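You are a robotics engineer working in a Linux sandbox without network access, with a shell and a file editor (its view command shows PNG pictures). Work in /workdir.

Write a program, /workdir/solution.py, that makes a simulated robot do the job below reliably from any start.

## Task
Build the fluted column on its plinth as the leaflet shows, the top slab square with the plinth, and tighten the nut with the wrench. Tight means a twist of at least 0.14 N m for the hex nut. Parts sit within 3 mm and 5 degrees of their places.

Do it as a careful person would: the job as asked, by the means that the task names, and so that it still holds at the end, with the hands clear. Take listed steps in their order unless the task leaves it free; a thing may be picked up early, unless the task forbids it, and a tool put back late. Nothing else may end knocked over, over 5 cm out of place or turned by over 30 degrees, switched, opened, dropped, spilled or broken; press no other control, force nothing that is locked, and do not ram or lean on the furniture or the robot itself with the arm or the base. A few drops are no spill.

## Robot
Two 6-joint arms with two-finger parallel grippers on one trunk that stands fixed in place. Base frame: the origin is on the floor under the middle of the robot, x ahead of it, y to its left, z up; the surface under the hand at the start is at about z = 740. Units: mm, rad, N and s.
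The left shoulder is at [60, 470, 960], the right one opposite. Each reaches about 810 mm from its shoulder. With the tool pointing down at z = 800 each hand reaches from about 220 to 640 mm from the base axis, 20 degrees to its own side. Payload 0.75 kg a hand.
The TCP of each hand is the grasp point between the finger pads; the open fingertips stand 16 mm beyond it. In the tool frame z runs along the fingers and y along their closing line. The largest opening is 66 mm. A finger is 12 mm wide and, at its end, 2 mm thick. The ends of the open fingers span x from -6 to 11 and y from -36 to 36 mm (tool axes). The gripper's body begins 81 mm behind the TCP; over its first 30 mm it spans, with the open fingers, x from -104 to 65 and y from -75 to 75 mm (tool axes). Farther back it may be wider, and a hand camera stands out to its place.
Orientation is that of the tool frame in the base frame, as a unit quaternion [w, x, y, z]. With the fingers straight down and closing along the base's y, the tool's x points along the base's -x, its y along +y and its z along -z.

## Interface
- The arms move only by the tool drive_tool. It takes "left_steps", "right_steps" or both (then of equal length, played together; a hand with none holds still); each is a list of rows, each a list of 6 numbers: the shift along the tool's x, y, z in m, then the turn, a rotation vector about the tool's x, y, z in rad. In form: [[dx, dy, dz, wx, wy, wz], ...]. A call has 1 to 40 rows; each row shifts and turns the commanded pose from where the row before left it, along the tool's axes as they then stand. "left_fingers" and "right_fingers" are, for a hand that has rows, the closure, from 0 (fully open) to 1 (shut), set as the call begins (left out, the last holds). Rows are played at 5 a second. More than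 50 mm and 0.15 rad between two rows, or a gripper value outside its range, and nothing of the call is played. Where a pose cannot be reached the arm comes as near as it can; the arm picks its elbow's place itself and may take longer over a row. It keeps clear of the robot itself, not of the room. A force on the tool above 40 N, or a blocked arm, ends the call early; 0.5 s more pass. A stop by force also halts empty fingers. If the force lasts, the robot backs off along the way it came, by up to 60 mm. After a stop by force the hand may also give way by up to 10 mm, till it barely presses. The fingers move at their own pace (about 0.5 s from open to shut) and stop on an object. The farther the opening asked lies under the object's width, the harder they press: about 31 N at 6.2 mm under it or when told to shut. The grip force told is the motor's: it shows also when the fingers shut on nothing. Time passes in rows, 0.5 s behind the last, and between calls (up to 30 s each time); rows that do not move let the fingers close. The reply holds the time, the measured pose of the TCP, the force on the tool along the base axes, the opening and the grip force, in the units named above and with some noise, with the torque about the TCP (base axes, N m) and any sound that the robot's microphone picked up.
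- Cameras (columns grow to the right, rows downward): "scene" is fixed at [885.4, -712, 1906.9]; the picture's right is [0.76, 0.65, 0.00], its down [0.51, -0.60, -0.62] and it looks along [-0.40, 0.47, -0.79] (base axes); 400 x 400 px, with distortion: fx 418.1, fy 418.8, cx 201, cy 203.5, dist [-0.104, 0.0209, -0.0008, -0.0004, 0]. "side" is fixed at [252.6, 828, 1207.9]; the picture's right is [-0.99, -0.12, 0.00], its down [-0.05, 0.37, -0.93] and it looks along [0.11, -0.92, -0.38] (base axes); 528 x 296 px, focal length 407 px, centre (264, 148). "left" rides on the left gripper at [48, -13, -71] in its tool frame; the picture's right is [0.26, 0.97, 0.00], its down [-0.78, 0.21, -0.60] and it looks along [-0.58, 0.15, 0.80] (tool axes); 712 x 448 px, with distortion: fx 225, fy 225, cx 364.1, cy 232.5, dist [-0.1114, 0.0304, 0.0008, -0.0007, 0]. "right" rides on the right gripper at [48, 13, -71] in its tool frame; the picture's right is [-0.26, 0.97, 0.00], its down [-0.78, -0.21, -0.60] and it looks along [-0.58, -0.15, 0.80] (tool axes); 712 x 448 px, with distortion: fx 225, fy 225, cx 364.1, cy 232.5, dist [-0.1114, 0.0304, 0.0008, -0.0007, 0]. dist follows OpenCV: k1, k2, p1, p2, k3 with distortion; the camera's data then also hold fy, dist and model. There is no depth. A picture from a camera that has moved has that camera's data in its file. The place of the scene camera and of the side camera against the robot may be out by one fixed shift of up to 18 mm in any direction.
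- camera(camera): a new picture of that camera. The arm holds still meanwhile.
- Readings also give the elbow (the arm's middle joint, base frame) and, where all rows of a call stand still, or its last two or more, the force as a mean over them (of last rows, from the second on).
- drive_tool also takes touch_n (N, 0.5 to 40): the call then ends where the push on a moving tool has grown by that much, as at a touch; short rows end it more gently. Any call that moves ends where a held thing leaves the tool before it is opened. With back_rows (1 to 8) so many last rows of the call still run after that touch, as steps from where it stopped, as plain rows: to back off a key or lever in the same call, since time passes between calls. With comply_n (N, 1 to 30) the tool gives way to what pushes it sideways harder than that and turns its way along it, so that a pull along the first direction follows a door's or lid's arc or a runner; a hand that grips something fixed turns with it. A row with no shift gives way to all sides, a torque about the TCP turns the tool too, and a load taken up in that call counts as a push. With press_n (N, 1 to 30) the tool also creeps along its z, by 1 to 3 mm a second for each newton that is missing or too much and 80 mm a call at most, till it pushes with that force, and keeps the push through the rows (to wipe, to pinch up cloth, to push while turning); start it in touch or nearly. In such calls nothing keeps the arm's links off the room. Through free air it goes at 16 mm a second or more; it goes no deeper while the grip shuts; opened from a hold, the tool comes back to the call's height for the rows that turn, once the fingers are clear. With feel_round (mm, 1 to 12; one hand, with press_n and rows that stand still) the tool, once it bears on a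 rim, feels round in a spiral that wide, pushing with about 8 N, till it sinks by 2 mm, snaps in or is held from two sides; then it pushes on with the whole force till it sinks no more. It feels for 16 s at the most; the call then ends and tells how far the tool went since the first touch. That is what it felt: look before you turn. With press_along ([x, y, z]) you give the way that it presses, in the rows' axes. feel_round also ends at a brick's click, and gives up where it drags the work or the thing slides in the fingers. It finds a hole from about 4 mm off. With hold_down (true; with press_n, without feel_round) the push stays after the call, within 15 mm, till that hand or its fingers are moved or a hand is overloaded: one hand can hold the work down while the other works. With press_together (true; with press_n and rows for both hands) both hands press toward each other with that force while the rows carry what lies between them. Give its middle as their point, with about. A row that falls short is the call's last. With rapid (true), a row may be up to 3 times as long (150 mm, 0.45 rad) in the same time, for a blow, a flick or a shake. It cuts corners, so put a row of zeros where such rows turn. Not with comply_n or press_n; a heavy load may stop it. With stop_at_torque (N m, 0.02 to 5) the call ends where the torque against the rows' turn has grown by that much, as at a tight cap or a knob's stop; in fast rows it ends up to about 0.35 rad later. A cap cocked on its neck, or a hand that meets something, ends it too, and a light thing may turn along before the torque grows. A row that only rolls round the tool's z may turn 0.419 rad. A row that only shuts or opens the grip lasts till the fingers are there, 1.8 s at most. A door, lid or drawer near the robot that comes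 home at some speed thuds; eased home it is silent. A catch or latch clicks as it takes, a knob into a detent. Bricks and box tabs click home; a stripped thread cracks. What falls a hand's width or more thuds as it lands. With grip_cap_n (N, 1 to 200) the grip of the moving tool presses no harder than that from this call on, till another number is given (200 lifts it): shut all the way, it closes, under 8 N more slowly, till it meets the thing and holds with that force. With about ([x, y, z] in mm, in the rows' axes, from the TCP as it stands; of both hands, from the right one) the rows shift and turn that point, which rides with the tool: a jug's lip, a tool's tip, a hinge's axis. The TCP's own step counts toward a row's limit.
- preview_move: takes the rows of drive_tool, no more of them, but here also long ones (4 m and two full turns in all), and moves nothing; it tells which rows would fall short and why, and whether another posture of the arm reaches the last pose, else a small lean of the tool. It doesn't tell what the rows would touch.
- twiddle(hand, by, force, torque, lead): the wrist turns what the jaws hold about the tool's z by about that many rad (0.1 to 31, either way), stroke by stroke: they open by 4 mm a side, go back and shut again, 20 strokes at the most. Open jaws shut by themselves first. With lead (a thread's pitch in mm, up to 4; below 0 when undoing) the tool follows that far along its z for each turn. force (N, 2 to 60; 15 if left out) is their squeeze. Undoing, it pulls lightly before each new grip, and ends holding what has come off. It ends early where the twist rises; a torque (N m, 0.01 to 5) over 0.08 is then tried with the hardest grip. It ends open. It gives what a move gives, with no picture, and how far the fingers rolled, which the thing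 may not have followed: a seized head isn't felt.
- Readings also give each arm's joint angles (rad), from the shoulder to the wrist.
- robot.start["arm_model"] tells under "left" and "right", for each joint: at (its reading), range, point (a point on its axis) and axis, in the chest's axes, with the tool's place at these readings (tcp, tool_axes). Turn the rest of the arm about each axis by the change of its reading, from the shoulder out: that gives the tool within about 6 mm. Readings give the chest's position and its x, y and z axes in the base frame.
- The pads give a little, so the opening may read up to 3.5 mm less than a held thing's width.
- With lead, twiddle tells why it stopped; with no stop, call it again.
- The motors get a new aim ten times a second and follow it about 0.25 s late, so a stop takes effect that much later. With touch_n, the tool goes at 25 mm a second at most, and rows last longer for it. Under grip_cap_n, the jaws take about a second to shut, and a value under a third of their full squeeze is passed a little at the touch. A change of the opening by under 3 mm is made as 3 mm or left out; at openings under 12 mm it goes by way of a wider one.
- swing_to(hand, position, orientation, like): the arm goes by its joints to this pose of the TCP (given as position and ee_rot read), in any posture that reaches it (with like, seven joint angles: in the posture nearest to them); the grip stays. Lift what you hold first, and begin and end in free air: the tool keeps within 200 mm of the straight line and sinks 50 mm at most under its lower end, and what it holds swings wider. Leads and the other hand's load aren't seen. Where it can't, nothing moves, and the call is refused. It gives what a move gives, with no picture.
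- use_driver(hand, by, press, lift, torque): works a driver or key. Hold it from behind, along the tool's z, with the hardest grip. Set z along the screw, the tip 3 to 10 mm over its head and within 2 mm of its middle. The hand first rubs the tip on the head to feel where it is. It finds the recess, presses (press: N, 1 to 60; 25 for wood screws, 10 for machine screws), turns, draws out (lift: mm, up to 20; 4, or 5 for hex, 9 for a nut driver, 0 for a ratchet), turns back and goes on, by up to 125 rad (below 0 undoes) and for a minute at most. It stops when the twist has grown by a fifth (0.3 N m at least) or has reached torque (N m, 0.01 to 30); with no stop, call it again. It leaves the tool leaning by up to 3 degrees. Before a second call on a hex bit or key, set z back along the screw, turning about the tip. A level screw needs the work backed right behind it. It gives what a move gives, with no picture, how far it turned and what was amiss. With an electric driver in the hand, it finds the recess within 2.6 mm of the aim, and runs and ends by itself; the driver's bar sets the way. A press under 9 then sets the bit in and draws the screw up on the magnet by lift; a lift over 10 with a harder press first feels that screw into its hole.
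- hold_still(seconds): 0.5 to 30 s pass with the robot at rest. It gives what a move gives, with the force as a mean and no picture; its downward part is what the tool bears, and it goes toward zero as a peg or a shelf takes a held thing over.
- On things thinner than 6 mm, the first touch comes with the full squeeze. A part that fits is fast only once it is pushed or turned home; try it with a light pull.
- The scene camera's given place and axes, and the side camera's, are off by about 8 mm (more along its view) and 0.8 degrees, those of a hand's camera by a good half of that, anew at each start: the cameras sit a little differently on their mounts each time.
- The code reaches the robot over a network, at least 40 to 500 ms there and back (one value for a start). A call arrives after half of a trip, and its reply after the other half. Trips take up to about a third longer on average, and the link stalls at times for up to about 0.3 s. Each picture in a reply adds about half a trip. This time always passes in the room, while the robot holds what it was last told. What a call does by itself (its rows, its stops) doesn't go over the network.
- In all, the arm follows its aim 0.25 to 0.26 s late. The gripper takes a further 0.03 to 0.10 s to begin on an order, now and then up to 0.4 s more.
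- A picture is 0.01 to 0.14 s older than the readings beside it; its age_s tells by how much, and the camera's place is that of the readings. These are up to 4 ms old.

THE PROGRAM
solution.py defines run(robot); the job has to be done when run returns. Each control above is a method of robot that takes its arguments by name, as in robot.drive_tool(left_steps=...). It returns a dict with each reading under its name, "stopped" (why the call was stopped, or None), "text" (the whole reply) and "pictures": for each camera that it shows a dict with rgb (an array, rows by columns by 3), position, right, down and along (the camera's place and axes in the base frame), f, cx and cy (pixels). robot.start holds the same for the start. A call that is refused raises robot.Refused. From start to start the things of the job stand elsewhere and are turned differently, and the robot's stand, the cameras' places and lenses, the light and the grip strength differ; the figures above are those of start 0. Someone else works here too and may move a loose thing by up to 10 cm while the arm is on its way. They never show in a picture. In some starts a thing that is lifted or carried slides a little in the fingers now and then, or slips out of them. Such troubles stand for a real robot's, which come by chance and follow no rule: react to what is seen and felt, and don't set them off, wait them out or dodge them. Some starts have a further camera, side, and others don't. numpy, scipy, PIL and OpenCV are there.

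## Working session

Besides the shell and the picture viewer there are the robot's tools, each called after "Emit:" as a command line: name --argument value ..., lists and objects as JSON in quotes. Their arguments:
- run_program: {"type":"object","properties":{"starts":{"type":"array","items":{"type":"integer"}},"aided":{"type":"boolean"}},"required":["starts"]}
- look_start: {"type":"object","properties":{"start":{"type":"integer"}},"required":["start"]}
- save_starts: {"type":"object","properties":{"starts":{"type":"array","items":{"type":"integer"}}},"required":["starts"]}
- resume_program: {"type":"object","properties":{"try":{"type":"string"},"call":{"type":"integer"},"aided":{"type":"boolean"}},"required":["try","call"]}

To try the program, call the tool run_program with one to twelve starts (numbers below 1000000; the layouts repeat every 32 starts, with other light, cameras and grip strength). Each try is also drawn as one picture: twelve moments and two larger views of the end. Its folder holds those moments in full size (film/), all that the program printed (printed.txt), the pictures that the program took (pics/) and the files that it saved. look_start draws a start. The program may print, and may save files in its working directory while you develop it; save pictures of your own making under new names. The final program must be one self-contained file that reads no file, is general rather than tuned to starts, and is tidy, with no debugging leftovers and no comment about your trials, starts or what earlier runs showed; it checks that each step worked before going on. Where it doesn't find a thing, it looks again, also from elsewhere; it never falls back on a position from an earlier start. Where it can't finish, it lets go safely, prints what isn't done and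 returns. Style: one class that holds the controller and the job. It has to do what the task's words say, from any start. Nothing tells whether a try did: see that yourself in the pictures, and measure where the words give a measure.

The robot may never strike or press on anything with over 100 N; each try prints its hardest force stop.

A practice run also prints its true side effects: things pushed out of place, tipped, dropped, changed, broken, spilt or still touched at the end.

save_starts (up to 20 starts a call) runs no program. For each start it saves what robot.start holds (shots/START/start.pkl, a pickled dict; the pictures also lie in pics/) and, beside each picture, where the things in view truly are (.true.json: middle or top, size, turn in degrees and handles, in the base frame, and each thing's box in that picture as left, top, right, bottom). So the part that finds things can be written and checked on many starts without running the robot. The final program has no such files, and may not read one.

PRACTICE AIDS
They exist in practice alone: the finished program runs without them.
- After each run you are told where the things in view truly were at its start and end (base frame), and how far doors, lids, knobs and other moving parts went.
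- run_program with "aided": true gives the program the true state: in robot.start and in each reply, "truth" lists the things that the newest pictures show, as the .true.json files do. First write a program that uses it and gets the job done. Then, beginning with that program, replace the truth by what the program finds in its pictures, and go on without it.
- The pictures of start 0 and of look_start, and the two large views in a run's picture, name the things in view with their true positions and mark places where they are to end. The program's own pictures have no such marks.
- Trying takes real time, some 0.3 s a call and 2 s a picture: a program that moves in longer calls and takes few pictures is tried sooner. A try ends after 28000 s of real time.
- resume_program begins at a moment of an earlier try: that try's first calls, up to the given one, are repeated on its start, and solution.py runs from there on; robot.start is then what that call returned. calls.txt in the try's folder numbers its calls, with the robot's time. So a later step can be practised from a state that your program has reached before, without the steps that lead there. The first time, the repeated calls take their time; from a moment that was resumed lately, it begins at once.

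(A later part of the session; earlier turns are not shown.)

```bash
cd /workdir && cat src/30_parts.py src/50_ctrl.py
```

```text
# ---------------------------------------------------------------- the parts

@functools.lru_cache(maxsize=None)
def hand_mesh(width):
    return make_mesh(*[loft(finger_sections(width, side)) for side in (-1, 1)], block(-24, 24, -75, 75, -110, -75),
                     block(-35, 35, -35, 35, -220, -110))


def placed(part, pose):
    return apply(pose, part[0]), part[1]


def bulge(reach, radius):
    return [(reach - radius * (1 - np.cos(a)), radius * (1 + np.sin(a))) for a in np.linspace(-np.pi / 2, np.pi / 2, 9)]


STAVE_LENGTH, COLLAR, STAVE_HALF = 162.0, 125.3, 6.3
SHAFT_OUTLINE = np.array([(0, 11.4), (0, -11.4), (9.7, -15.6), (11.3, -10.6), (12.3, -5.3), (12.6, 0), (12.3, 5.3),
                          (11.3, 10.6), (9.7, 15.6)]) - [STAVE_HALF, 0]
TENON_OUTLINE = np.array([(0, 11.4), (0, -11.4), (7, -14.4), (8.45, -9.8), (9.35, -4.9), (9.65, 0), (9.35, 4.9),
                          (8.45, 9.8), (7, 14.4)]) - [STAVE_HALF, 0]
PLINTH_TOP, STEP_TOP, BOSS_TOP, ROD_TOP, SLOT_RADIUS = 23.6, 27.6, 47.0, 210.0, 35.3
TENON_TOP, COLLAR_TOP = STEP_TOP + STAVE_LENGTH, STEP_TOP + COLLAR
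NUT_HEIGHT, NUT_HALF, HEAD_HEIGHT = 6.5, 6.5, 5.8
HANDLE = rot_z(deg(166.2)) @ shift(y=2.9)
ROUND = 16
BOARD, BOARD_TOP, RAIL_TOP, PEG = shift(-155, 22.5), 5.0, 17.0, shift(-130, -45)


def spanner_mesh():
    """The origin is where the nut sits in the open jaw, whose mouth faces along x."""
    outer = [(8.8, 7.5), (7.2, 10.5), (2.9, 13.1), (-3.3, 13.9), (-9.5, 12.2), (-15, 5.8), (-16.5, -3), (-12.5, -10.8),
             (-6.3, -14.8), (0.4, -14.7), (5.8, -11.9), (9.4, -7.6)]
    inner = [(9, 6.6), (6, 6.6), (2, 6.6), (-2, 6.6), (-4.8, 6.6), (-7.9, 2.8), (-7.9, -2.8), (-5.2, -6.6), (-3, -6.6),
             (1, -6.6), (6, -6.6), (9.4, -6.6)]
    head = loft([[(*i, 0), (*i, HEAD_HEIGHT), (*o, HEAD_HEIGHT), (*o, 0)] for i, o in zip(inner, outer)])
    handle = loft([[(x, -w, 2.2), (x, w, 2.2), (x, w, 4.6), (x, -w, 4.6)] for x, w in ((15, 9), (33, 6.9), (142, 5.6))])
    eye = turned([(6.7, 1), (10.2, 1), (10.2, 7.4), (6.7, 7.4)], count=20)
    return make_mesh(head, placed(handle, HANDLE), placed(eye, HANDLE @ shift(151.8)))


def plinth_mesh():
    corner = 1 / np.cos(np.pi / 8)
    boss = turned([(28.4 * corner, STEP_TOP), (28.4 * corner, 42), (26.2 * corner, BOSS_TOP - 0.3)], False, 8, np.pi / 8)
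    rod = turned([(3.7, BOSS_TOP), (3.7, 192.9), (4, 193), (4, ROD_TOP - 1), (3, ROD_TOP)], False, 16)
    strips = [placed(block(60.5, 74.7, -52, 52, 1, 15.2), rot_z(k * np.pi / 2)) for k in range(4)]
    return make_mesh(block(-60.2, 60.2, -60.2, 60.2, 1, PLINTH_TOP), turned([(41.2, PLINTH_TOP), (41.2, STEP_TOP)], False),
                     boss, rod, *strips)


def grasps(point, closing, width, steepest, cost=0.0, beyond=0.0):
    """Holds with the fingertips' lowest corner level with this point, the tool leaning about the closing line."""
    holds = []
    for lean, flip in itertools.product(deg(np.arange(-steepest, steepest + 1, 10)), (-1, 1)):
        tip = (frame(point, -UP, np.multiply(closing, flip)) @ shift(z=-TIP_HALF * abs(np.sin(lean))) @ rot_y(lean)
               @ shift(z=beyond * abs(np.sin(lean))))
        holds.append(Record(tool=tip @ shift(*-TIP), width=width, lean=lean, cost=cost + 0.6 * lean ** 2 + 0.8 * max(lean - 0.3, 0)))
    return holds


def ring_kind(name, mesh, inner, outer, height, level, rounding=None, turns=ROUND):
    rim = circle((inner + outer) / 2, 20)
    balls = np.c_[at_height(rim, height / 2), np.full(20, np.hypot(outer - inner, height) / 2)]
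    body = solid(shift(z=height / 2), (outer, outer, height / 2), outer if rounding is None else rounding, outer - inner)
    return Record(name=name, mesh=mesh, solids=[body], balls=balls, height=height, turns=turns, inner=inner, outer=outer,
                  level=level, grasps=grasps(((inner + outer) / 2, 0, level), (1, 0, 0), outer - inner, 50))


# turns: in how many ways a part can lie turned about its z and look the same.
BASE_RING = ring_kind("base ring", make_mesh(turned([(42.3, 0), *bulge(57.8, 7.7), (49.2, 15.5), (49.2, 19.6), (42.3, 19.6)])),
                      42.3, 57.8, 20.0, 6.5)
NECK_RING = ring_kind("neck ring", make_mesh(turned([(39.4, 0), *bulge(49.4, 4.7), (39.4, 9.4)])), 39.4, 49.4, 10.0, 3.0)
FLARED_RING = ring_kind("flared ring", make_mesh(turned([(39.3, 0), (45.5, 0), (55, 13.5), (55, 15.8), (39.3, 15.8)])),
                        39.3, 55.0, 16.0, 9.0)
SLAB = ring_kind("top slab", make_mesh(pierced(circle(57.2 * np.sqrt(2), 4, -np.pi / 4), 39.3, 14, 12)),
                 39.3, 57.2, 14.0, 6.0, rounding=0.0, turns=4)
SLAB.balls = np.vstack([SLAB.balls, np.c_[circle(66, 4, np.pi / 4), [7] * 4, [16] * 4]])
SLAB_TOP = COLLAR_TOP + NECK_RING.height + FLARED_RING.height + SLAB.height
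STAVE = Record(
    name="stave", height=STAVE_LENGTH, turns=1,
    mesh=make_mesh(loft([at_height(SHAFT_OUTLINE, 0), at_height(SHAFT_OUTLINE, COLLAR),
                         at_height(TENON_OUTLINE, COLLAR + 0.2), at_height(TENON_OUTLINE, STAVE_LENGTH)])),
    solids=[solid(shift(z=COLLAR / 2), (STAVE_HALF, 14.8, COLLAR / 2), 3), solid(shift(-1.5, 0, 143.6), (4.8, 12.8, 18.4), 1)],
    balls=np.array([(0, y, z, 9) for y in (-7, 7) for z in np.linspace(8, 154, 8)], float),
    grasps=grasps((-1.5, 0, 152), (1, 0, 0), 9.6, 70) + grasps((0.7, 0, 152), (0, 1, 0), 28.8, 80, cost=1.5, beyond=3.5))
STRAP = Record(
    name="strap", height=5.0, turns=2, mesh=make_mesh(pierced([(52, -14), (52, 14), (-52, 14), (-52, -14)], 4.3, 4.8, 4)),
    solids=[solid(shift(z=2.5), (52, 14, 2.5))],
    balls=np.array([(x, y, 2.5, 7.5) for x in np.linspace(-45, 45, 6) for y in (-7, 7)]),
    grasps=[hold for x in (0, -14, 14) for hold in grasps((x, 0, 0.6), (0, 1, 0), 28.0, 50, abs(x) / 7)])
NUT = Record(
    name="nut", height=NUT_HEIGHT, turns=6, solids=[solid(shift(z=3.2), (7, 7, 3.2), 7)], balls=np.array([(0, 0, 3.2, 7.0)]),
    mesh=make_mesh(pierced(circle(NUT_HALF / np.cos(np.pi / 6), 6, -np.pi / 6), 4, NUT_HEIGHT - 0.2, 4)),
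    grasps=grasps((0, 0, 1.0), (1, 0, 0), 2 * NUT_HALF, 50))
SPANNER = Record(
    name="spanner", height=HEAD_HEIGHT, turns=1, mesh=spanner_mesh(),
    solids=[solid(shift(-3.5, 0, 3), (13.5, 14.5, 3), 13), solid(HANDLE @ shift(88, 0, 3.5), (74, 7, 3))],
    balls=np.c_[apply(HANDLE, [(x, 0, 3.5) for x in np.linspace(0, 152, 9)]), [15, 10, 8, 8, 8, 8, 8, 8, 11]],
    grasps=[hold for x, cost in ((75, 0), (95, 0.7)) for hold in grasps(apply(HANDLE, (x, 0, 0.3)), HANDLE[:3, 1], 12.5, 50, cost)])
PLINTH = Record(
    name="plinth", turns=4, mesh=plinth_mesh(),
    solids=[solid(shift(z=7), (75, 75, 7), 25), solid(shift(z=PLINTH_TOP / 2), (60, 60, PLINTH_TOP / 2)),
            solid(shift(z=BOSS_TOP / 2), (27.8, 27.8, BOSS_TOP / 2), 22), solid(shift(z=ROD_TOP / 2), (4, 4, ROD_TOP / 2), 4)])
HOLDERS = [solid(BOARD, (45, 92.5, BOARD_TOP)), solid(PEG, (4.7, 4.7, 18.5), 4.7), solid(PEG, (2.2, 2.2, 23), 2.2),
           solid(shift(-155, 10), (42.5, 5, RAIL_TOP)), solid(shift(-155, 90), (42.5, 5, RAIL_TOP))]
FURNITURE = [solid(shift(450, 0, TABLE - 50), (900, 1100, 50)), solid(shift(-50, 0, 802), (228, 620, 33))]


# ---------------------------------------------------------------- the controller and the job

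class Trouble(Exception):
    """A step that did not work out."""


class Part:
    """A thing of the job: where it is, or how it sits in a hand; fitted is its place in the column, once it is there."""

    def __init__(self, kind, pose):
        self.kind, self.pose, self.in_hand, self.fitted = kind, pose, None, None


STILL = [0.0] * 6
LIFT, TAKE_PLAY, PUT_PLAY = 25.0, 6.5, 2.5
AWKWARD = 6.0
SMALLEST_STEP = deg([0.10, 0.06, 0.14, 0.3, 0.25, 0.3])
LANDING_SPREAD = deg([0.06, 0.04, 0.08, 0.18, 0.15, 0.15])
# Poses of the left hand, mirrored for the right: x, y, z, the way it leans, how far, and its roll (degrees).
PARK = (300, 400, 1100, -15, 15, 0)
SURVEY = [(260, 570, 1050, -75, 35, 75), (460, 520, 1110, 120, 0, 135), (370, 440, 1070, 90, 15, -180),
          (520, 80, 1080, -90, 50, 0), (260, 160, 1080, -15, 55, 180), (250, 70, 1060, -15, 5, 15),
          (620, 220, 1070, -45, 30, 180), (580, 480, 1080, -60, 30, -135), (550, 480, 1080, -75, 65, 180),
          (390, 350, 1110, -30, 40, 180)]
UNSEEN = [solid(shift(450, 0, 850), (900, 1100, 110)), solid(shift(800, 0, 850), (230, 1100, 165))]


def posture(hand, x, y, z, way, lean, roll):
    s = SIDE[hand]
    return inverse(hand, shift(x, y * s, z) @ rot_z(deg(way) * s) @ rot_y(-deg(lean)) @ rot_z(deg(roll) * s) @ DOWN)


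def alike(kind, pose):
    return [pose @ rot_z(2 * np.pi * k / kind.turns) for k in range(kind.turns)]


def level_at(pose):
    """The base's axes at this pose's origin, as a pose in its own axes."""
    return inv(pose) @ shift(*pose[:3, 3])


def rows_between(poses):
    return [(pose_twist(inv(A) @ B) / [1000, 1000, 1000, 1, 1, 1]).tolist() for A, B in zip(poses, poses[1:])]


class ColumnBuilder:
    """Moves the two arms, looks through their cameras and builds the column."""

    def __init__(self, robot):
        self.robot = robot
        self.reply = robot.start
        self.rng = np.random.default_rng(0)
        self.errors = {hand: np.zeros(12) for hand in SIDE}
        self.command = {hand: self.read_joints(hand) for hand in SIDE}
        self.adrift = {hand: True for hand in SIDE}
        self.lag = {hand: np.zeros((2, 6)) for hand in SIDE}
        self.rising = {hand: np.zeros(6, bool) for hand in SIDE}
        self.held = {hand: None for hand in SIDE}
        self.parts, self.fixtures = [], UNSEEN
        self.local = np.eye(4)

    # ------------------------------------------------------------ readings

    def read_joints(self, hand):
        """The motors' angles, from the joint readings and the finer reading of the tool's pose."""
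        q = np.delete(np.array(self.reply[hand + "_joint angles"], float), 2)
        w, x, y, z = self.reply[hand + "_ee_rot"]
        T = forward(hand, q)
        miss = np.r_[self.reply[hand + "_position"] - T[:3, 3],
                     (Rotation.from_quat([x, y, z, w]) * Rotation.from_matrix(T[:3, :3].T)).as_rotvec()]
        weight = np.array([10, 10, 10, 1500, 1500, 1500.0])
        J = jacobian(hand, q) * weight[:, None]
        return q + np.linalg.solve(J.T @ J + 1200.0 ** 2 * np.eye(6), J.T @ (miss * weight))

    def joints(self, hand):
        return self.read_joints(hand) + self.errors[hand][:6]

    def tool(self, hand):
        return forward(hand, self.joints(hand))

    def width(self, hand):
        return float(self.reply[hand + "_width"])

    # ------------------------------------------------------------ motion

    def rest_error(self, hand, q, rising):
        """Where a joint comes to rest against its command, after rising or falling to q."""
        lever = 0.42 * np.sin(q[1] + 0.196) + 0.3 * np.sin(q[1] + q[2])
        down = deg([0.12, 3.7 * lever - 0.25, 0.4, 0.25, 0.35, 0.28]) + self.lag[hand][0]
        up = deg([-0.14, 1.7 * lever - 1.5, -0.4, -0.2, -0.15, -0.3]) + self.lag[hand][1]
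        return np.where(rising, up, down)

    def rows_through(self, hand, commands):
        """Rows of drive_tool from the present command through these commands, split where they are too long."""
        rows, last = [], self.command[hand]
        for q in commands:
            length, angle = gap(forward(hand, last), forward(hand, q))
            count = int(max(length / 46, angle / 0.14, np.abs(q - last).max() / 0.3)) + 1
            poses = [forward(hand, last + (q - last) * k / count) for k in range(count + 1)]
            rows += rows_between(poses)
            last = q
        return rows

    def play(self, hand, commands, rest=0, **options):
        """Plays commanded joint angles; False if the arm was stopped or fell short."""
        rows = self.rows_through(hand, commands) + [STILL] * rest
        for first in range(0, len(rows), 40):
            self.reply = self.robot.drive_tool(**{hand + "_steps": rows[first:first + 40]}, **options)
            if self.reply["stopped"] or any("out of reach" in key for key in self.reply):
                self.command[hand], self.adrift[hand] = self.read_joints(hand), True
                return False
        if len(commands):
            self.command[hand] = commands[-1]
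        return True

    def commands_for(self, hand, path):
        """Commands under which the joints, with their friction, pass through these true angles."""
        commands, last, command = [], self.joints(hand), self.command[hand]
        rising, moved = self.rising[hand].copy(), np.zeros(6, bool)
        for q in path:
            going = np.abs(q - last) > np.where(moved & (rising == (q > last)), 1e-9, SMALLEST_STEP / 2)
            rising, moved, last = np.where(going, q > last, rising), moved | going, np.where(going, q, last)
            command = np.where(going, q - self.errors[hand][:6] - self.rest_error(hand, q, rising), command)
            commands.append(np.clip(command, JOINT_LOW + 0.01, JOINT_HIGH - 0.01))
        return commands, rising, moved

    def track(self, hand, path, rest=0, learn=True, **options):
        """Moves through true joint angles, one a row, and learns how far the joints lag."""
        commands, rising, moved = self.commands_for(hand, path)
        self.rising[hand] = rising
        if not self.play(hand, commands, rest, **options):
            return False
        if learn:
            miss = np.clip(self.joints(hand) - path[-1], -deg(0.8), deg(0.8))
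            self.lag[hand][rising.astype(int), np.arange(6)] += 0.7 * miss * moved
        return True

    def timed(self, hand, waypoints, room):
        """Joint angles a row apart along the waypoints: slow at each corner and where room is scarce."""
        path = []
        for a, b in zip(waypoints, waypoints[1:]):
            shares = np.linspace(0, 1, int(np.abs(b - a) @ JOINT_LEVERS / 8) + 3)
            Q = a + (b - a) * shares[:, None]
            points = body_points(hand, Q, room.balls)[0]
            stride = np.linalg.norm(np.diff(points, axis=0), axis=2).max(1)
            along = np.cumsum(stride) - stride / 2
            R = batch_frames(hand, Q)[2]
            angle = np.linalg.norm(np.diff(R, axis=0), axis=(1, 2)) / np.sqrt(2)
            speed = np.minimum(np.clip(room.clearance(Q)[1:] * 1.1, 12, 44), 5 + 3.2 * np.sqrt(np.minimum(along, stride.sum() - along)))
            clock = np.r_[0, np.cumsum(np.maximum(stride / speed, angle / 0.13) + 1e-6)]
            path += [a + (b - a) * share for share in np.interp(np.linspace(0, clock[-1], int(clock[-1]) + 2)[1:], clock, shares)]
        return path

    def standing(self, without=(), sunk=0.0):
        """The solids of everything that stands or lies about, the table and its fixtures sunk by so much."""
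        return moved(FURNITURE + self.fixtures, shift(z=-sunk)) + [
            s for part in self.parts if part not in without and part not in self.held.values() for s in moved(part.kind.solids, part.pose)]

    def room(self, hand):
        other, balls = OTHER[hand], hand_balls(hand, self.width(hand))
        solids = self.standing() + arm_solids(other, self.joints(other), self.width(other))
        load, other_load = self.held[hand], self.held[other]
        if load:
            balls = np.vstack([balls, np.c_[apply(load.in_hand, load.kind.balls[:, :3]), load.kind.balls[:, 3]]])
        if other_load:
            solids += moved(other_load.kind.solids, self.tool(other) @ other_load.in_hand)
        return Room(hand, balls, solids)

    def allowed(self, hand, path):
        """Whether the robot itself would follow these true joint angles."""
        picks = path[::-(-len(path) // 38)] + path[-1:]
        poses = [forward(hand, q) for q in [self.command[hand]] + self.commands_for(hand, picks)[0]]
        return "every row is in reach" in self.robot.preview_move(**{hand + "_steps": rows_between(poses)})

    def travel(self, hand, goal, rest=2):
        """Goes to these true joint angles by a way that is clear of everything known."""
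        for margin in 28, 36, 18, 10:
            if self.adrift[hand]:
                self.anchor(hand)
            room = self.room(hand)
            waypoints = room.path(self.joints(hand), goal, self.rng, margin)
            path = self.timed(hand, waypoints, room) if waypoints else None
            if path and self.allowed(hand, path):
                if self.track(hand, path, rest):
                    return
                raise Trouble(f"the {hand} arm was stopped on its way: {self.reply['stopped']}")
        raise Trouble(f"the {hand} arm found no way")

    def park(self, hand):
        if np.abs(self.joints(hand) - posture(hand, *PARK)).max() > 0.1:
            self.travel(hand, posture(hand, *PARK), rest=0)

    def slide(self, hand, *poses, speed=8.0, rest=0, **options):
        """Moves the tool straight from pose to pose, speed mm a row; False if it was stopped on the way."""
        way = [self.tool(hand)]
        for T in poses:
            length, angle = gap(way[-1], T)
            count = int(max(length / speed, angle / (0.012 * speed))) + 1
            shares = np.linspace(0, 1, count + 1)[1:]
            if count > 2:
                shares = np.r_[shares[:-1], 1 - 0.35 / count, 1]
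            way += [between(way[-1], T, share) for share in shares]
        path = inverse(hand, np.array(way))
        if np.isnan(path).any() or np.abs(np.diff(path, axis=0)).max() > 1.5:
            raise Trouble(f"the {hand} arm cannot reach that far")
        return self.track(hand, list(path[1:]), rest, **options)

    def settle(self, hand, T, focus, allowed, tries=10):
        """Nudges single joints until a frame on the tool is where tool pose T has it; returns what is still amiss.

        allowed: how far (mm, degrees) it may be off along and about its own axes."""
        weight = 1 / np.r_[allowed[:3], deg(allowed[3:])]
        for attempt in range(tries + 1):
            q = self.joints(hand)
            now = forward(hand, q) @ focus
            miss = pose_twist(inv(now) @ T @ focus)
            if np.linalg.norm(miss * weight) < 1.3 + 0.09 * attempt or attempt == tries:
                return miss
            J = jacobian(hand, q)
            J[:3] += np.cross(J[3:].T, now[:3, 3] - forward(hand, q)[:3, 3]).T
            J, miss = np.vstack([now[:3, :3].T @ J[:3], now[:3, :3].T @ J[3:]]) * weight[:, None], miss * weight
            choices = []
            for chosen in map(np.array, itertools.product([False, True], repeat=6)):
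                if chosen.any():
                    part = J[:, chosen]
                    step = np.zeros(6)
                    step[chosen] = np.linalg.solve(part.T @ part + 1000 * np.eye(chosen.sum()), part.T @ miss)
                    step = np.where(chosen, np.sign(step) * np.maximum(np.abs(step), SMALLEST_STEP), 0)
                    choices.append((((miss - J @ step) ** 2).sum() + ((J * LANDING_SPREAD * chosen) ** 2).sum(), step))
            if not self.track(hand, [q + min(choices, key=lambda choice: choice[0])[1]], rest=1):
                raise Trouble(f"the {hand} arm was stopped: {self.reply['stopped']}")

    def fingers(self, hand, width, rest=1, **options):
        """Opens or shuts the fingers to this width; 0 grips."""
        self.play(hand, [], rest, **{hand + "_fingers": float(np.clip(1 - width / OPEN, 0, 1))}, **options)

    def anchor(self, hand):
        """Swings to where the arm already is, which makes its command known exactly."""
        q = self.read_joints(hand)
        q = q - self.rest_error(hand, q, np.zeros(6, bool))
        T = forward(hand, q)
        x, y, z, w = Rotation.from_matrix(T[:3, :3]).as_quat()
        self.reply = self.robot.swing_to(hand=hand, position=T[:3, 3].tolist(), orientation=[w, x, y, z],
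                                         like=np.insert(q, 2, 0.0).tolist())
        self.command[hand], self.adrift[hand] = q, False

    # ------------------------------------------------------------ looking

    def picture(self, hand):
        shot = self.robot.camera(camera=hand)["pictures"][hand]
        return View(hand, shot, {h: self.read_joints(h) for h in SIDE}, {h: self.width(h) for h in SIDE}, self.errors)

    def tour(self, stops):
        """Pictures of the whole table from above, by each hand in turn."""
        views = []
        for hand in SIDE:
            self.park(OTHER[hand])
            for stop in stops:
                try:
                    self.travel(hand, posture(hand, *stop))
                except Trouble:
                    continue
                views.append(self.picture(hand))
            self.park(hand)
        return views

    def calibrate(self):
        for hand in SIDE:
            q, rise = self.joints(hand), np.clip(1090 - self.tool(hand)[2, 3], 10, 150) / 520
            self.track(hand, list(np.linspace(q, q + np.array([0, -1.4, 0.9, 0, 0.2, 0]) * rise, 8)[1:]), learn=False)
        views = self.tour(SURVEY)
        self.errors, agreeing = calibrate_arms(views)
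        if agreeing < 300:
            raise Trouble("the pictures do not tell how the arms stand")
        for view in views:
            view.adopt(self.errors)
        return views

    def vantage(self, hand, point, distance, elevation=(20, 60), way=None, keep_off=(), unlike=()):
        """Joint angles from which this hand's camera sees the point well; None if there are none.

        way: the favoured direction from the point to the camera; unlike: eyes whose directions add little."""
        count, s = 1500, SIDE[hand]
        axes = turns(2, self.rng.uniform(0, 2 * np.pi, count)) @ turns(1, deg(90 + self.rng.uniform(*elevation, count)))
        sight = axes[:, :, 2]
        eyes = point - sight * distance * self.rng.uniform(0.9, 1.6, (count, 1))
        poses = np.tile(np.eye(4), (count, 1, 1))
        poses[:, :3, :3] = (axes @ turns(2, self.rng.uniform(-np.pi, np.pi, count)) @ turns(1, deg(17.0) * np.ones(count))
                            @ turns(0, self.rng.uniform(-0.3, 0.3, count) + 0.08 * s))
        poses[:, :3, 3] = eyes - poses[:, :3, :3] @ MOUNT[hand][:3, 3]
        Q = inverse(hand, poses)
        spare = ease(Q)
        cost = (np.where(spare > 0.08, 0.1 / (np.abs(spare) + 0.01), np.inf) + 1.5 * np.linalg.norm(eyes - point, axis=1) / distance
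                + np.nan_to_num(np.abs(Q - self.joints(hand))) @ JOINT_LEVERS / 1500)
        if way is not None:
            cost += 1.5 * (sight @ unit(way))
        for eye in unlike:
            cost += 3 * np.maximum(sight @ unit(point - eye), 0) ** 4
        best = np.argsort(cost)[:250]
        best = best[np.isfinite(cost[best])]
        if not len(best):
            return None
        room = self.room(hand)
        room.solids += list(keep_off)
        lines = point - sight[best, None] * np.linspace(24, distance * 0.8, 16)[:, None]
        cost = (cost[best] + np.where(room.clearance(Q[best], 31) > 30, 0, np.inf)
                + 3 * (clearances(lines, 0.0, room.solids, 5).min(1) < 3))
        return Q[best[cost.argmin()]] if np.isfinite(cost.min()) else None

    def look_at(self, hand, point, distance, **wishes):
        """Takes this hand to a vantage and a picture from there; None if it finds none."""
        for attempt in range(3):
            q = self.vantage(hand, np.array(point, float), distance * 1.25 ** attempt, **wishes)
            if q is not None:
                try:
                    self.travel(hand, q)
                    return self.picture(hand)
                except Trouble:
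                    pass
        return None

    def blockers(self, without=()):
        return [(part.kind.mesh, part.pose) for part in self.parts if part not in without and part not in self.held.values()]
```

```bash
cd /workdir && cat src/60_carry.py src/70_job.py build.py wd.py
```

```text
    # ------------------------------------------------------------ planning a carry

    def loose(self, kind=None):
        return [part for part in self.parts if (kind is None or part.kind is kind) and part.fitted is None]

    def takes(self, part, ignoring=()):
        """Stations for taking a part from where it lies."""
        solids = self.standing([part, *ignoring], sunk=4) + moved(part.kind.solids, part.pose)
        return [Station(hand, part.kind, [shift(z=LIFT) @ pose, pose], solids, TAKE_PLAY)
                for hand in SIDE for pose in alike(part.kind, part.pose)]

    def puts(self, part, ways, ignoring=()):
        """Stations for bringing a part along one of these ways, each a list of its poses and an extra cost."""
        solids, balls = self.standing([part, *ignoring], sunk=4), part.kind.balls
        loose = [s for other in self.loose() if other not in (part, *ignoring) for s in moved(other.kind.solids, other.pose)]
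        return [Station(hand, part.kind, way, solids, PUT_PLAY, extra) for way, extra in ways for hand in SIDE
                if clearances(apply(way[1], balls[:, :3]), balls[:, 3], loose, 9).min() > 4]

    def free_spots(self, part, away):
        """Bare places on the table for a part, at least that far from the plinth, each with a cost for being cramped."""
        spots = at_height(self.bare, self.plinth.pose[2, 3])
        radius = np.linalg.norm((part.kind.mesh.points - part.kind.mesh.middle)[:, :2], axis=1).max()
        solids = self.standing([part])[1:]
        room = np.minimum(clearances(spots + 6 * UP, radius, solids, 90), 0.6 * clearances(spots + 120 * UP, radius, solids, 150))
        keep = (room > 22) & (np.linalg.norm(spots - self.plinth.pose[:3, 3], axis=1) > away)
        keep &= self.bare_margin > radius + 20
        return zip(spots[keep], 60 / room[keep])

    def staged(self, part, takes, puts=None, away=140, ignoring=()):
        """The cheapest carry to a bare place, from which another grasp leads on to one of the puts."""
        kind, solids = part.kind, self.standing([part, *ignoring], sunk=4)
        own = np.array([hold.cost for hold in kind.grasps])
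        ends = [cheapest(stations, len(own)) for stations in (takes, puts) if stations is not None]
        if not all(np.isfinite(list(end.values())).any() for end in ends):
            return None
        options = []
        for (spot, cramped), yaw in itertools.product(self.free_spots(part, away), np.arange(0, 360 / kind.turns, 30)):
            rest = shift(*spot) @ rot_z(deg(yaw)) @ shift(*-kind.mesh.middle[:2])
            around = solids + moved(kind.solids, rest)
            stops = [Station(hand, kind, [shift(z=LIFT) @ pose] * 2 + [pose], around, TAKE_PLAY)
                     for hand in SIDE for pose in alike(kind, rest)]
            bound = sum(min((stop.bound + end[stop.hand] + own).min() for stop in stops) for end in ends)
            options.append((bound + cramped, cramped, stops))
        best = None
        for bound, cramped, stops in sorted(options, key=lambda option: option[0])[:60]:
            if bound + 0.7 >= (best.cost if best else np.inf):
                break
            legs = [best_carry(takes, stops, 60)] + ([best_carry(stops, puts, 60)] if puts else [])
            if all(legs) and sum(leg.cost for leg in legs) + cramped < (best.cost if best else np.inf):
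                best = legs[0]
                best.cost, best.staged = sum(leg.cost for leg in legs) + cramped, True
        return best

    def route(self, part, ways, ignoring=(), regrip=1.5):
        """The next carry that gets a part onto one of these ways, or nearer to that; None if there is none."""
        takes, puts = self.takes(part, ignoring), self.puts(part, ways, ignoring)
        direct = best_carry(takes, puts)
        if not puts or (direct and direct.cost < AWKWARD + regrip):
            return direct
        staged = self.staged(part, takes, puts, ignoring=ignoring)
        return staged if staged and (not direct or staged.cost + regrip < direct.cost) else direct

    def in_the_way(self, part, ways):
        """A loose part that has to go before this one can be carried."""
        ends = np.array([part.pose[:3, 3], ways[0][0][-1][:3, 3]])
        near = sorted((other for other in self.loose() if other is not part),
                      key=lambda other: np.linalg.norm(ends - other.pose[:3, 3] - other.kind.height / 2 * UP, axis=1).min() - other.kind.height)[:5]
        for group in itertools.chain(*(itertools.combinations(near, count) for count in (1, 2)), [near]):
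            if self.route(part, ways, group, regrip=np.inf):
                return group
        raise Trouble(f"there is no way to carry the {part.kind.name}")

    # ------------------------------------------------------------ carrying

    def sight(self, view):
        """How far the column so far seems moved in this picture, by what is left of the arm's errors."""
        column = [(part.kind.mesh, part.pose) for part in self.parts if part.fitted is not None]
        others = [(part.kind.mesh, view.tools[hand] @ part.in_hand) for hand, part in self.held.items() if part]
        others += [(part.kind.mesh, part.pose) for part in self.loose() if part.in_hand is None]
        pivot = self.on_plinth(np.clip(view.eye[2] - TABLE - 100, 0, ROD_TOP))
        fit = fit_pose(joined(column, pivot), pivot, [view], [1.5, 1.5, 1.0, 0.002, 0.002, 0.003], (7, 4, 2.5), others)
        return fit.pose @ inv(pivot) if fit.score > 0.3 and fit.count > 40 else np.eye(4)

    def check(self, part, views, spread, least=0.35):
        """Fits a part's pose to close pictures, which have to show it there."""
        fit = fit_pose(part.kind.mesh, part.pose, views, spread, (8, 4, 3), self.blockers([part]))
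        if fit.score < least:
            raise Trouble(f"the {part.kind.name} is not where it was expected")
        part.pose = fit.pose
        return fit

    def take(self, part, carry):
        """Picks the part up, after a close look at it."""
        hand, hold = carry.hand, carry.grasp
        self.park(OTHER[hand])
        self.fingers(hand, hold.width + 2 * TAKE_PLAY)
        part.pose = carry.start
        self.travel(hand, inverse(hand, part.pose @ hold.tool @ shift(z=-BACK_OFF)))
        self.check(part, [self.picture(hand)], spread_about(level_at(part.pose), [1.5, 1.5, 0.5, 0.003, 0.003, 0.03]))
        T = part.pose @ hold.tool
        self.slide(hand, T @ shift(z=-18), rest=1)
        self.settle(hand, T @ shift(z=-18), shift(*TIP), [2.5, 1.5, 3, 2, 2, 2], tries=3)
        self.slide(hand, T, speed=5, rest=1)
        self.settle(hand, T, shift(*TIP), [0.9, 0.6, 0.7, 1, 1.5, 1.2])
        self.fingers(hand, 0, rest=2)
        if not -4.5 < self.width(hand) - hold.width < 4:
            raise Trouble(f"the {part.kind.name} is not between the fingers")
        part.in_hand = inv(self.tool(hand)) @ part.pose
        part.in_hand[1, 3] -= apply(part.in_hand @ hold.tool, TIP)[1]
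        part.fitted, self.held[hand] = None, part
        self.slide(hand, shift(z=LIFT) @ self.tool(hand))

    def gauge(self, hand, within=0.8):
        """Finds how the load sits in the fingers; the other hand looks too if it has slid and the own camera leaves doubt."""
        part, views = self.held[hand], [self.picture(hand)]
        mesh, expected, others = part.kind.mesh, part.in_hand, self.blockers()
        pivot = inv(expected) @ shift(*TIP)
        loosely = spread_about(pivot, [1.5, 0.7, 2.0, 0.06, 0.06, 0.06])
        slid = [expected @ pivot @ twist_pose(step * sign) @ inv(pivot) for step in np.diag([0, 0, 5, 0.15, 0.15, 0.15])[2:] for sign in (-1, 1)]
        firm = fit_pose(mesh, expected, views, spread_about(pivot, [0.6, 0.5, 0.6, 0.025, 0.004, 0.025]), (8, 4, 3), others, carrier=hand)
        fit = best_fit(mesh, [expected] + slid, views, loosely, others, hand)
        fit = firm if firm.score > max(0.45, fit.score - 0.03) else fit
        part.in_hand = fit.pose
        self.local = self.sight(views[0])
        for attempt in range(2):
            if fit is firm or (fit.score > 0.45 and fit.doubt[:2].max() < within):
                break
            view = self.look_at(OTHER[hand], apply(self.tool(hand) @ fit.pose, mesh.middle * 0.5), 130 + mesh.radius / 2,
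                                unlike=[view.eye for view in views])
            if view:
                view.move(self.local @ inv(self.sight(view)))
                views.append(view)
                fit = best_fit(mesh, [fit.pose, expected] + slid, views, loosely, others, hand)
                part.in_hand = fit.pose
        if fit.score < 0.3:
            raise Trouble(f"the {part.kind.name} is not to be seen in the hand")
        if part.kind.turns == ROUND:
            part.in_hand = part.in_hand @ rot_z(heading(inv(part.in_hand) @ expected))
        return fit

    def guide(self, hand, pose, allowed, speed=5.0, tries=10):
        """Brings the load straight to this pose; returns what is still amiss, in its own axes."""
        part = self.held[hand]
        T = self.local @ pose @ inv(part.in_hand)
        if not self.slide(hand, T, speed=speed, rest=1):
            raise Trouble(f"the {part.kind.name} met something: {self.reply['stopped']}")
        return self.settle(hand, T, part.in_hand, allowed, tries)

    def fetch(self, part, carry):
        """Takes the part to the second pose of its way and finds how it sits in the hand."""
        hand = carry.hand
        self.take(part, carry)
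        self.travel(hand, inverse(hand, carry.way[0] @ inv(part.in_hand)))
        if gap(*carry.way[:2])[0] > 1:
            self.slide(hand, carry.way[1] @ inv(part.in_hand), speed=14, rest=2)
        self.gauge(hand)

    def let_go(self, hand, resting):
        """Opens the fingers a little, backs them off the load, and returns how far from that pose it has come to rest."""
        part, released = self.held[hand], inv(self.local) @ self.tool(hand) @ self.held[hand].in_hand
        self.fingers(hand, self.width(hand) + 2 * PUT_PLAY + 2, rest=3)
        part.pose, part.in_hand, self.held[hand] = resting, None, None
        self.slide(hand, self.tool(hand) @ shift(z=-BACK_OFF), speed=7, rest=2)
        view = self.picture(hand)
        view.move(inv(self.sight(view)))
        starts = [between(resting, released, share) for share in np.linspace(0, 1, int(gap(resting, released)[0] / 7) + 1)]
        fit = best_fit(part.kind.mesh, starts, [view], [1.2, 1.2, 1.5, 0.012, 0.012, 0.04], self.blockers([part]))
        if fit.score < 0.3:
            raise Trouble(f"the {part.kind.name} did not stay where it was put")
        part.pose = fit.pose
        return pose_twist(inv(resting) @ fit.pose)

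    def set_down(self, part, carry):
        self.fetch(part, carry)
        self.local = np.eye(4)
        self.guide(carry.hand, shift(z=4) @ carry.way[-1], [3, 3, 0.8, 0.5, 0.5, 3])
        self.guide(carry.hand, carry.way[-1], [3, 3, 1.0, 0.8, 0.8, 3], speed=2, tries=2)
        self.let_go(carry.hand, carry.way[-1])

    def set_aside(self, group):
        for part in group:
            carry = self.staged(part, self.takes(part), away=260)
            if carry:
                return self.set_down(part, carry)
        raise Trouble(f"the {group[0].kind.name} is in the way")

    def bring(self, part, ways):
        """Fetches a part onto one of these ways, clearing the way or changing the grasp first where need be."""
        regrip = 1.5
        for attempt in range(5):
            carry = self.route(part, ways, regrip=regrip)
            if not carry:
                self.set_aside(self.in_the_way(part, ways))
            elif carry.staged:
                self.set_down(part, carry)
                regrip += 5
            else:
                self.fetch(part, carry)
                return carry
        raise Trouble(f"the {part.kind.name} could not be fetched")

    # ------------------------------------------------------------ the steps of the job

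    def on_plinth(self, z):
        return self.plinth.pose @ shift(z=z)

    def fit_base_ring(self):
        part = self.loose(BASE_RING)[0]
        carry = self.bring(part, [([seat @ shift(z=z) for z in (205, 32, 110, 7, 3)], 0)
                                  for seat in alike(BASE_RING, self.on_plinth(PLINTH_TOP))])
        seat = carry.way[-1] @ shift(z=-3)
        self.guide(carry.hand, seat @ shift(z=6.5), [0.5, 0.5, 0.8, 0.7, 0.7, 5])
        self.guide(carry.hand, seat @ shift(z=2), [1.0, 1.0, 1.0, 1.5, 1.5, 5], speed=3, tries=2)
        self.let_go(carry.hand, seat)
        part.fitted = seat

    def slot(self, k):
        return self.plinth.pose @ rot_z(k * np.pi / 4) @ shift(SLOT_RADIUS, 0, STEP_TOP)

    def fit_stave(self):
        staves = self.loose(STAVE)
        slots = [slot for slot in map(self.slot, range(8)) if all(gap(part.pose, slot)[0] > 8 for part in self.parts)]
        ways = [[([slot @ shift(22, 0, 34)] * 2 + [slot @ shift(-0.8, 0, 21.5), slot @ shift(-0.6, 0, drop)], extra)
                 for drop, extra in ((3, 0), (10, 1))] for slot in slots]
        puts = [self.puts(staves[0], way, ignoring=staves) for way in ways]
        ideal = np.array([carry_costs(self.takes(part, ignoring=staves), puts) for part in staves])
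        puts = [self.puts(Part(STAVE, None), way) for way in ways]
        present = np.array([carry_costs(self.takes(part), puts) for part in staves])
        i, j = min(zip(*linear_sum_assignment(ideal + 0.3 * present)), key=lambda pair: present[pair] - 0.5 * ideal[pair])
        carry = self.bring(staves[i], ways[j])
        self.guide(carry.hand, carry.way[2] @ shift(6), [2, 1.0, 1.5, 0.6, 0.8, 2], tries=3)
        self.guide(carry.hand, carry.way[2], [0.7, 0.7, 1.2, 0.4, 0.5, 1.2], speed=3)
        self.guide(carry.hand, carry.way[3], [1.5, 0.6, 1.5, 0.5, 0.6, 1.5], speed=3, tries=6)
        self.let_go(carry.hand, slots[j])
        staves[i].fitted = slots[j]

    def fit_top_ring(self, kind, seat_height):
        """Slips a ring over the tenons like a lid, the side away from the fingers first, and lets it slide home."""
        part, depth = self.loose(kind)[0], min(kind.level - 0.7, 5)
        ways = [([top @ shift(z=32), top @ shift(z=9), top @ shift(-1.8, 0, 1.0) @ rot_y(-deg(5)),
                  top @ shift(0, 0, -1.8) @ rot_y(-deg(5)), top @ shift(1.2, 0, -depth - 2) @ rot_y(-deg(3))], 0)
                for top in alike(kind, self.on_plinth(TENON_TOP))]
        carry = self.bring(part, ways)
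        seat = carry.way[1] @ shift(z=seat_height - TENON_TOP - 9)
        self.guide(carry.hand, shift(z=4) @ carry.way[2], [0.8, 0.6, 1.0, 0.7, 1, 2])
        self.guide(carry.hand, carry.way[2], [0.8, 0.4, 0.8, 0.7, 1, 2], speed=2)
        self.guide(carry.hand, carry.way[3], [0.8, 0.6, 0.8, 1, 1, 2], speed=2, tries=3)
        self.guide(carry.hand, carry.way[4], [0.8, 0.8, 0.8, 1, 1, 2], speed=2, tries=3)
        self.let_go(carry.hand, seat)
        part.fitted = seat

    def fit_strap(self):
        part = self.loose(STRAP)[0]
        ways = [([seat @ shift(z=z) for z in (30, 21, 8, 1)], 0) for seat in alike(STRAP, self.on_plinth(SLAB_TOP) @ rot_z(np.pi / 2))]
        carry = self.bring(part, ways)
        seat = carry.way[-1] @ shift(z=-1)
        self.guide(carry.hand, seat @ shift(z=ROD_TOP - SLAB_TOP + 1.5), [0.4, 0.4, 0.7, 1, 1, 1])
        self.guide(carry.hand, seat @ shift(z=11), [1, 1, 1, 1, 1, 1], speed=2, tries=2)
        self.guide(carry.hand, seat @ shift(z=1), [1.2, 1.2, 1, 1, 1, 1], speed=3, tries=4)
        self.let_go(carry.hand, seat)
        part.fitted = seat
import glob,sys
def source(): return ''.join(open(f).read() for f in sorted(glob.glob('/workdir/src/[1-9]*.py')))
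if __name__=='__main__':
    # build.py final | build.py devmain.py [limit]
    if sys.argv[1]=='final': s=source()
    else: s='WD_LIMIT=%s\n'%(sys.argv[2] if len(sys.argv)>2 else 1500)+"import os\nos.environ['OPENBLAS_NUM_THREADS']='1'\n"+open('wd.py').read()+source()+open('devlog.py').read()+open(sys.argv[1]).read()
    compile(s,'solution.py','exec');open('solution.py','w').write(s);print(len(s.splitlines()),'lines')
import threading as _th, os as _os, sys as _sys, time as _tm, faulthandler as _fh
def _watch(limit=WD_LIMIT):
    _tm.sleep(limit); print('WATCHDOG', flush=True); _fh.dump_traceback(_sys.__stderr__); _os._exit(3)
_th.Thread(target=_watch, daemon=True).start()
```

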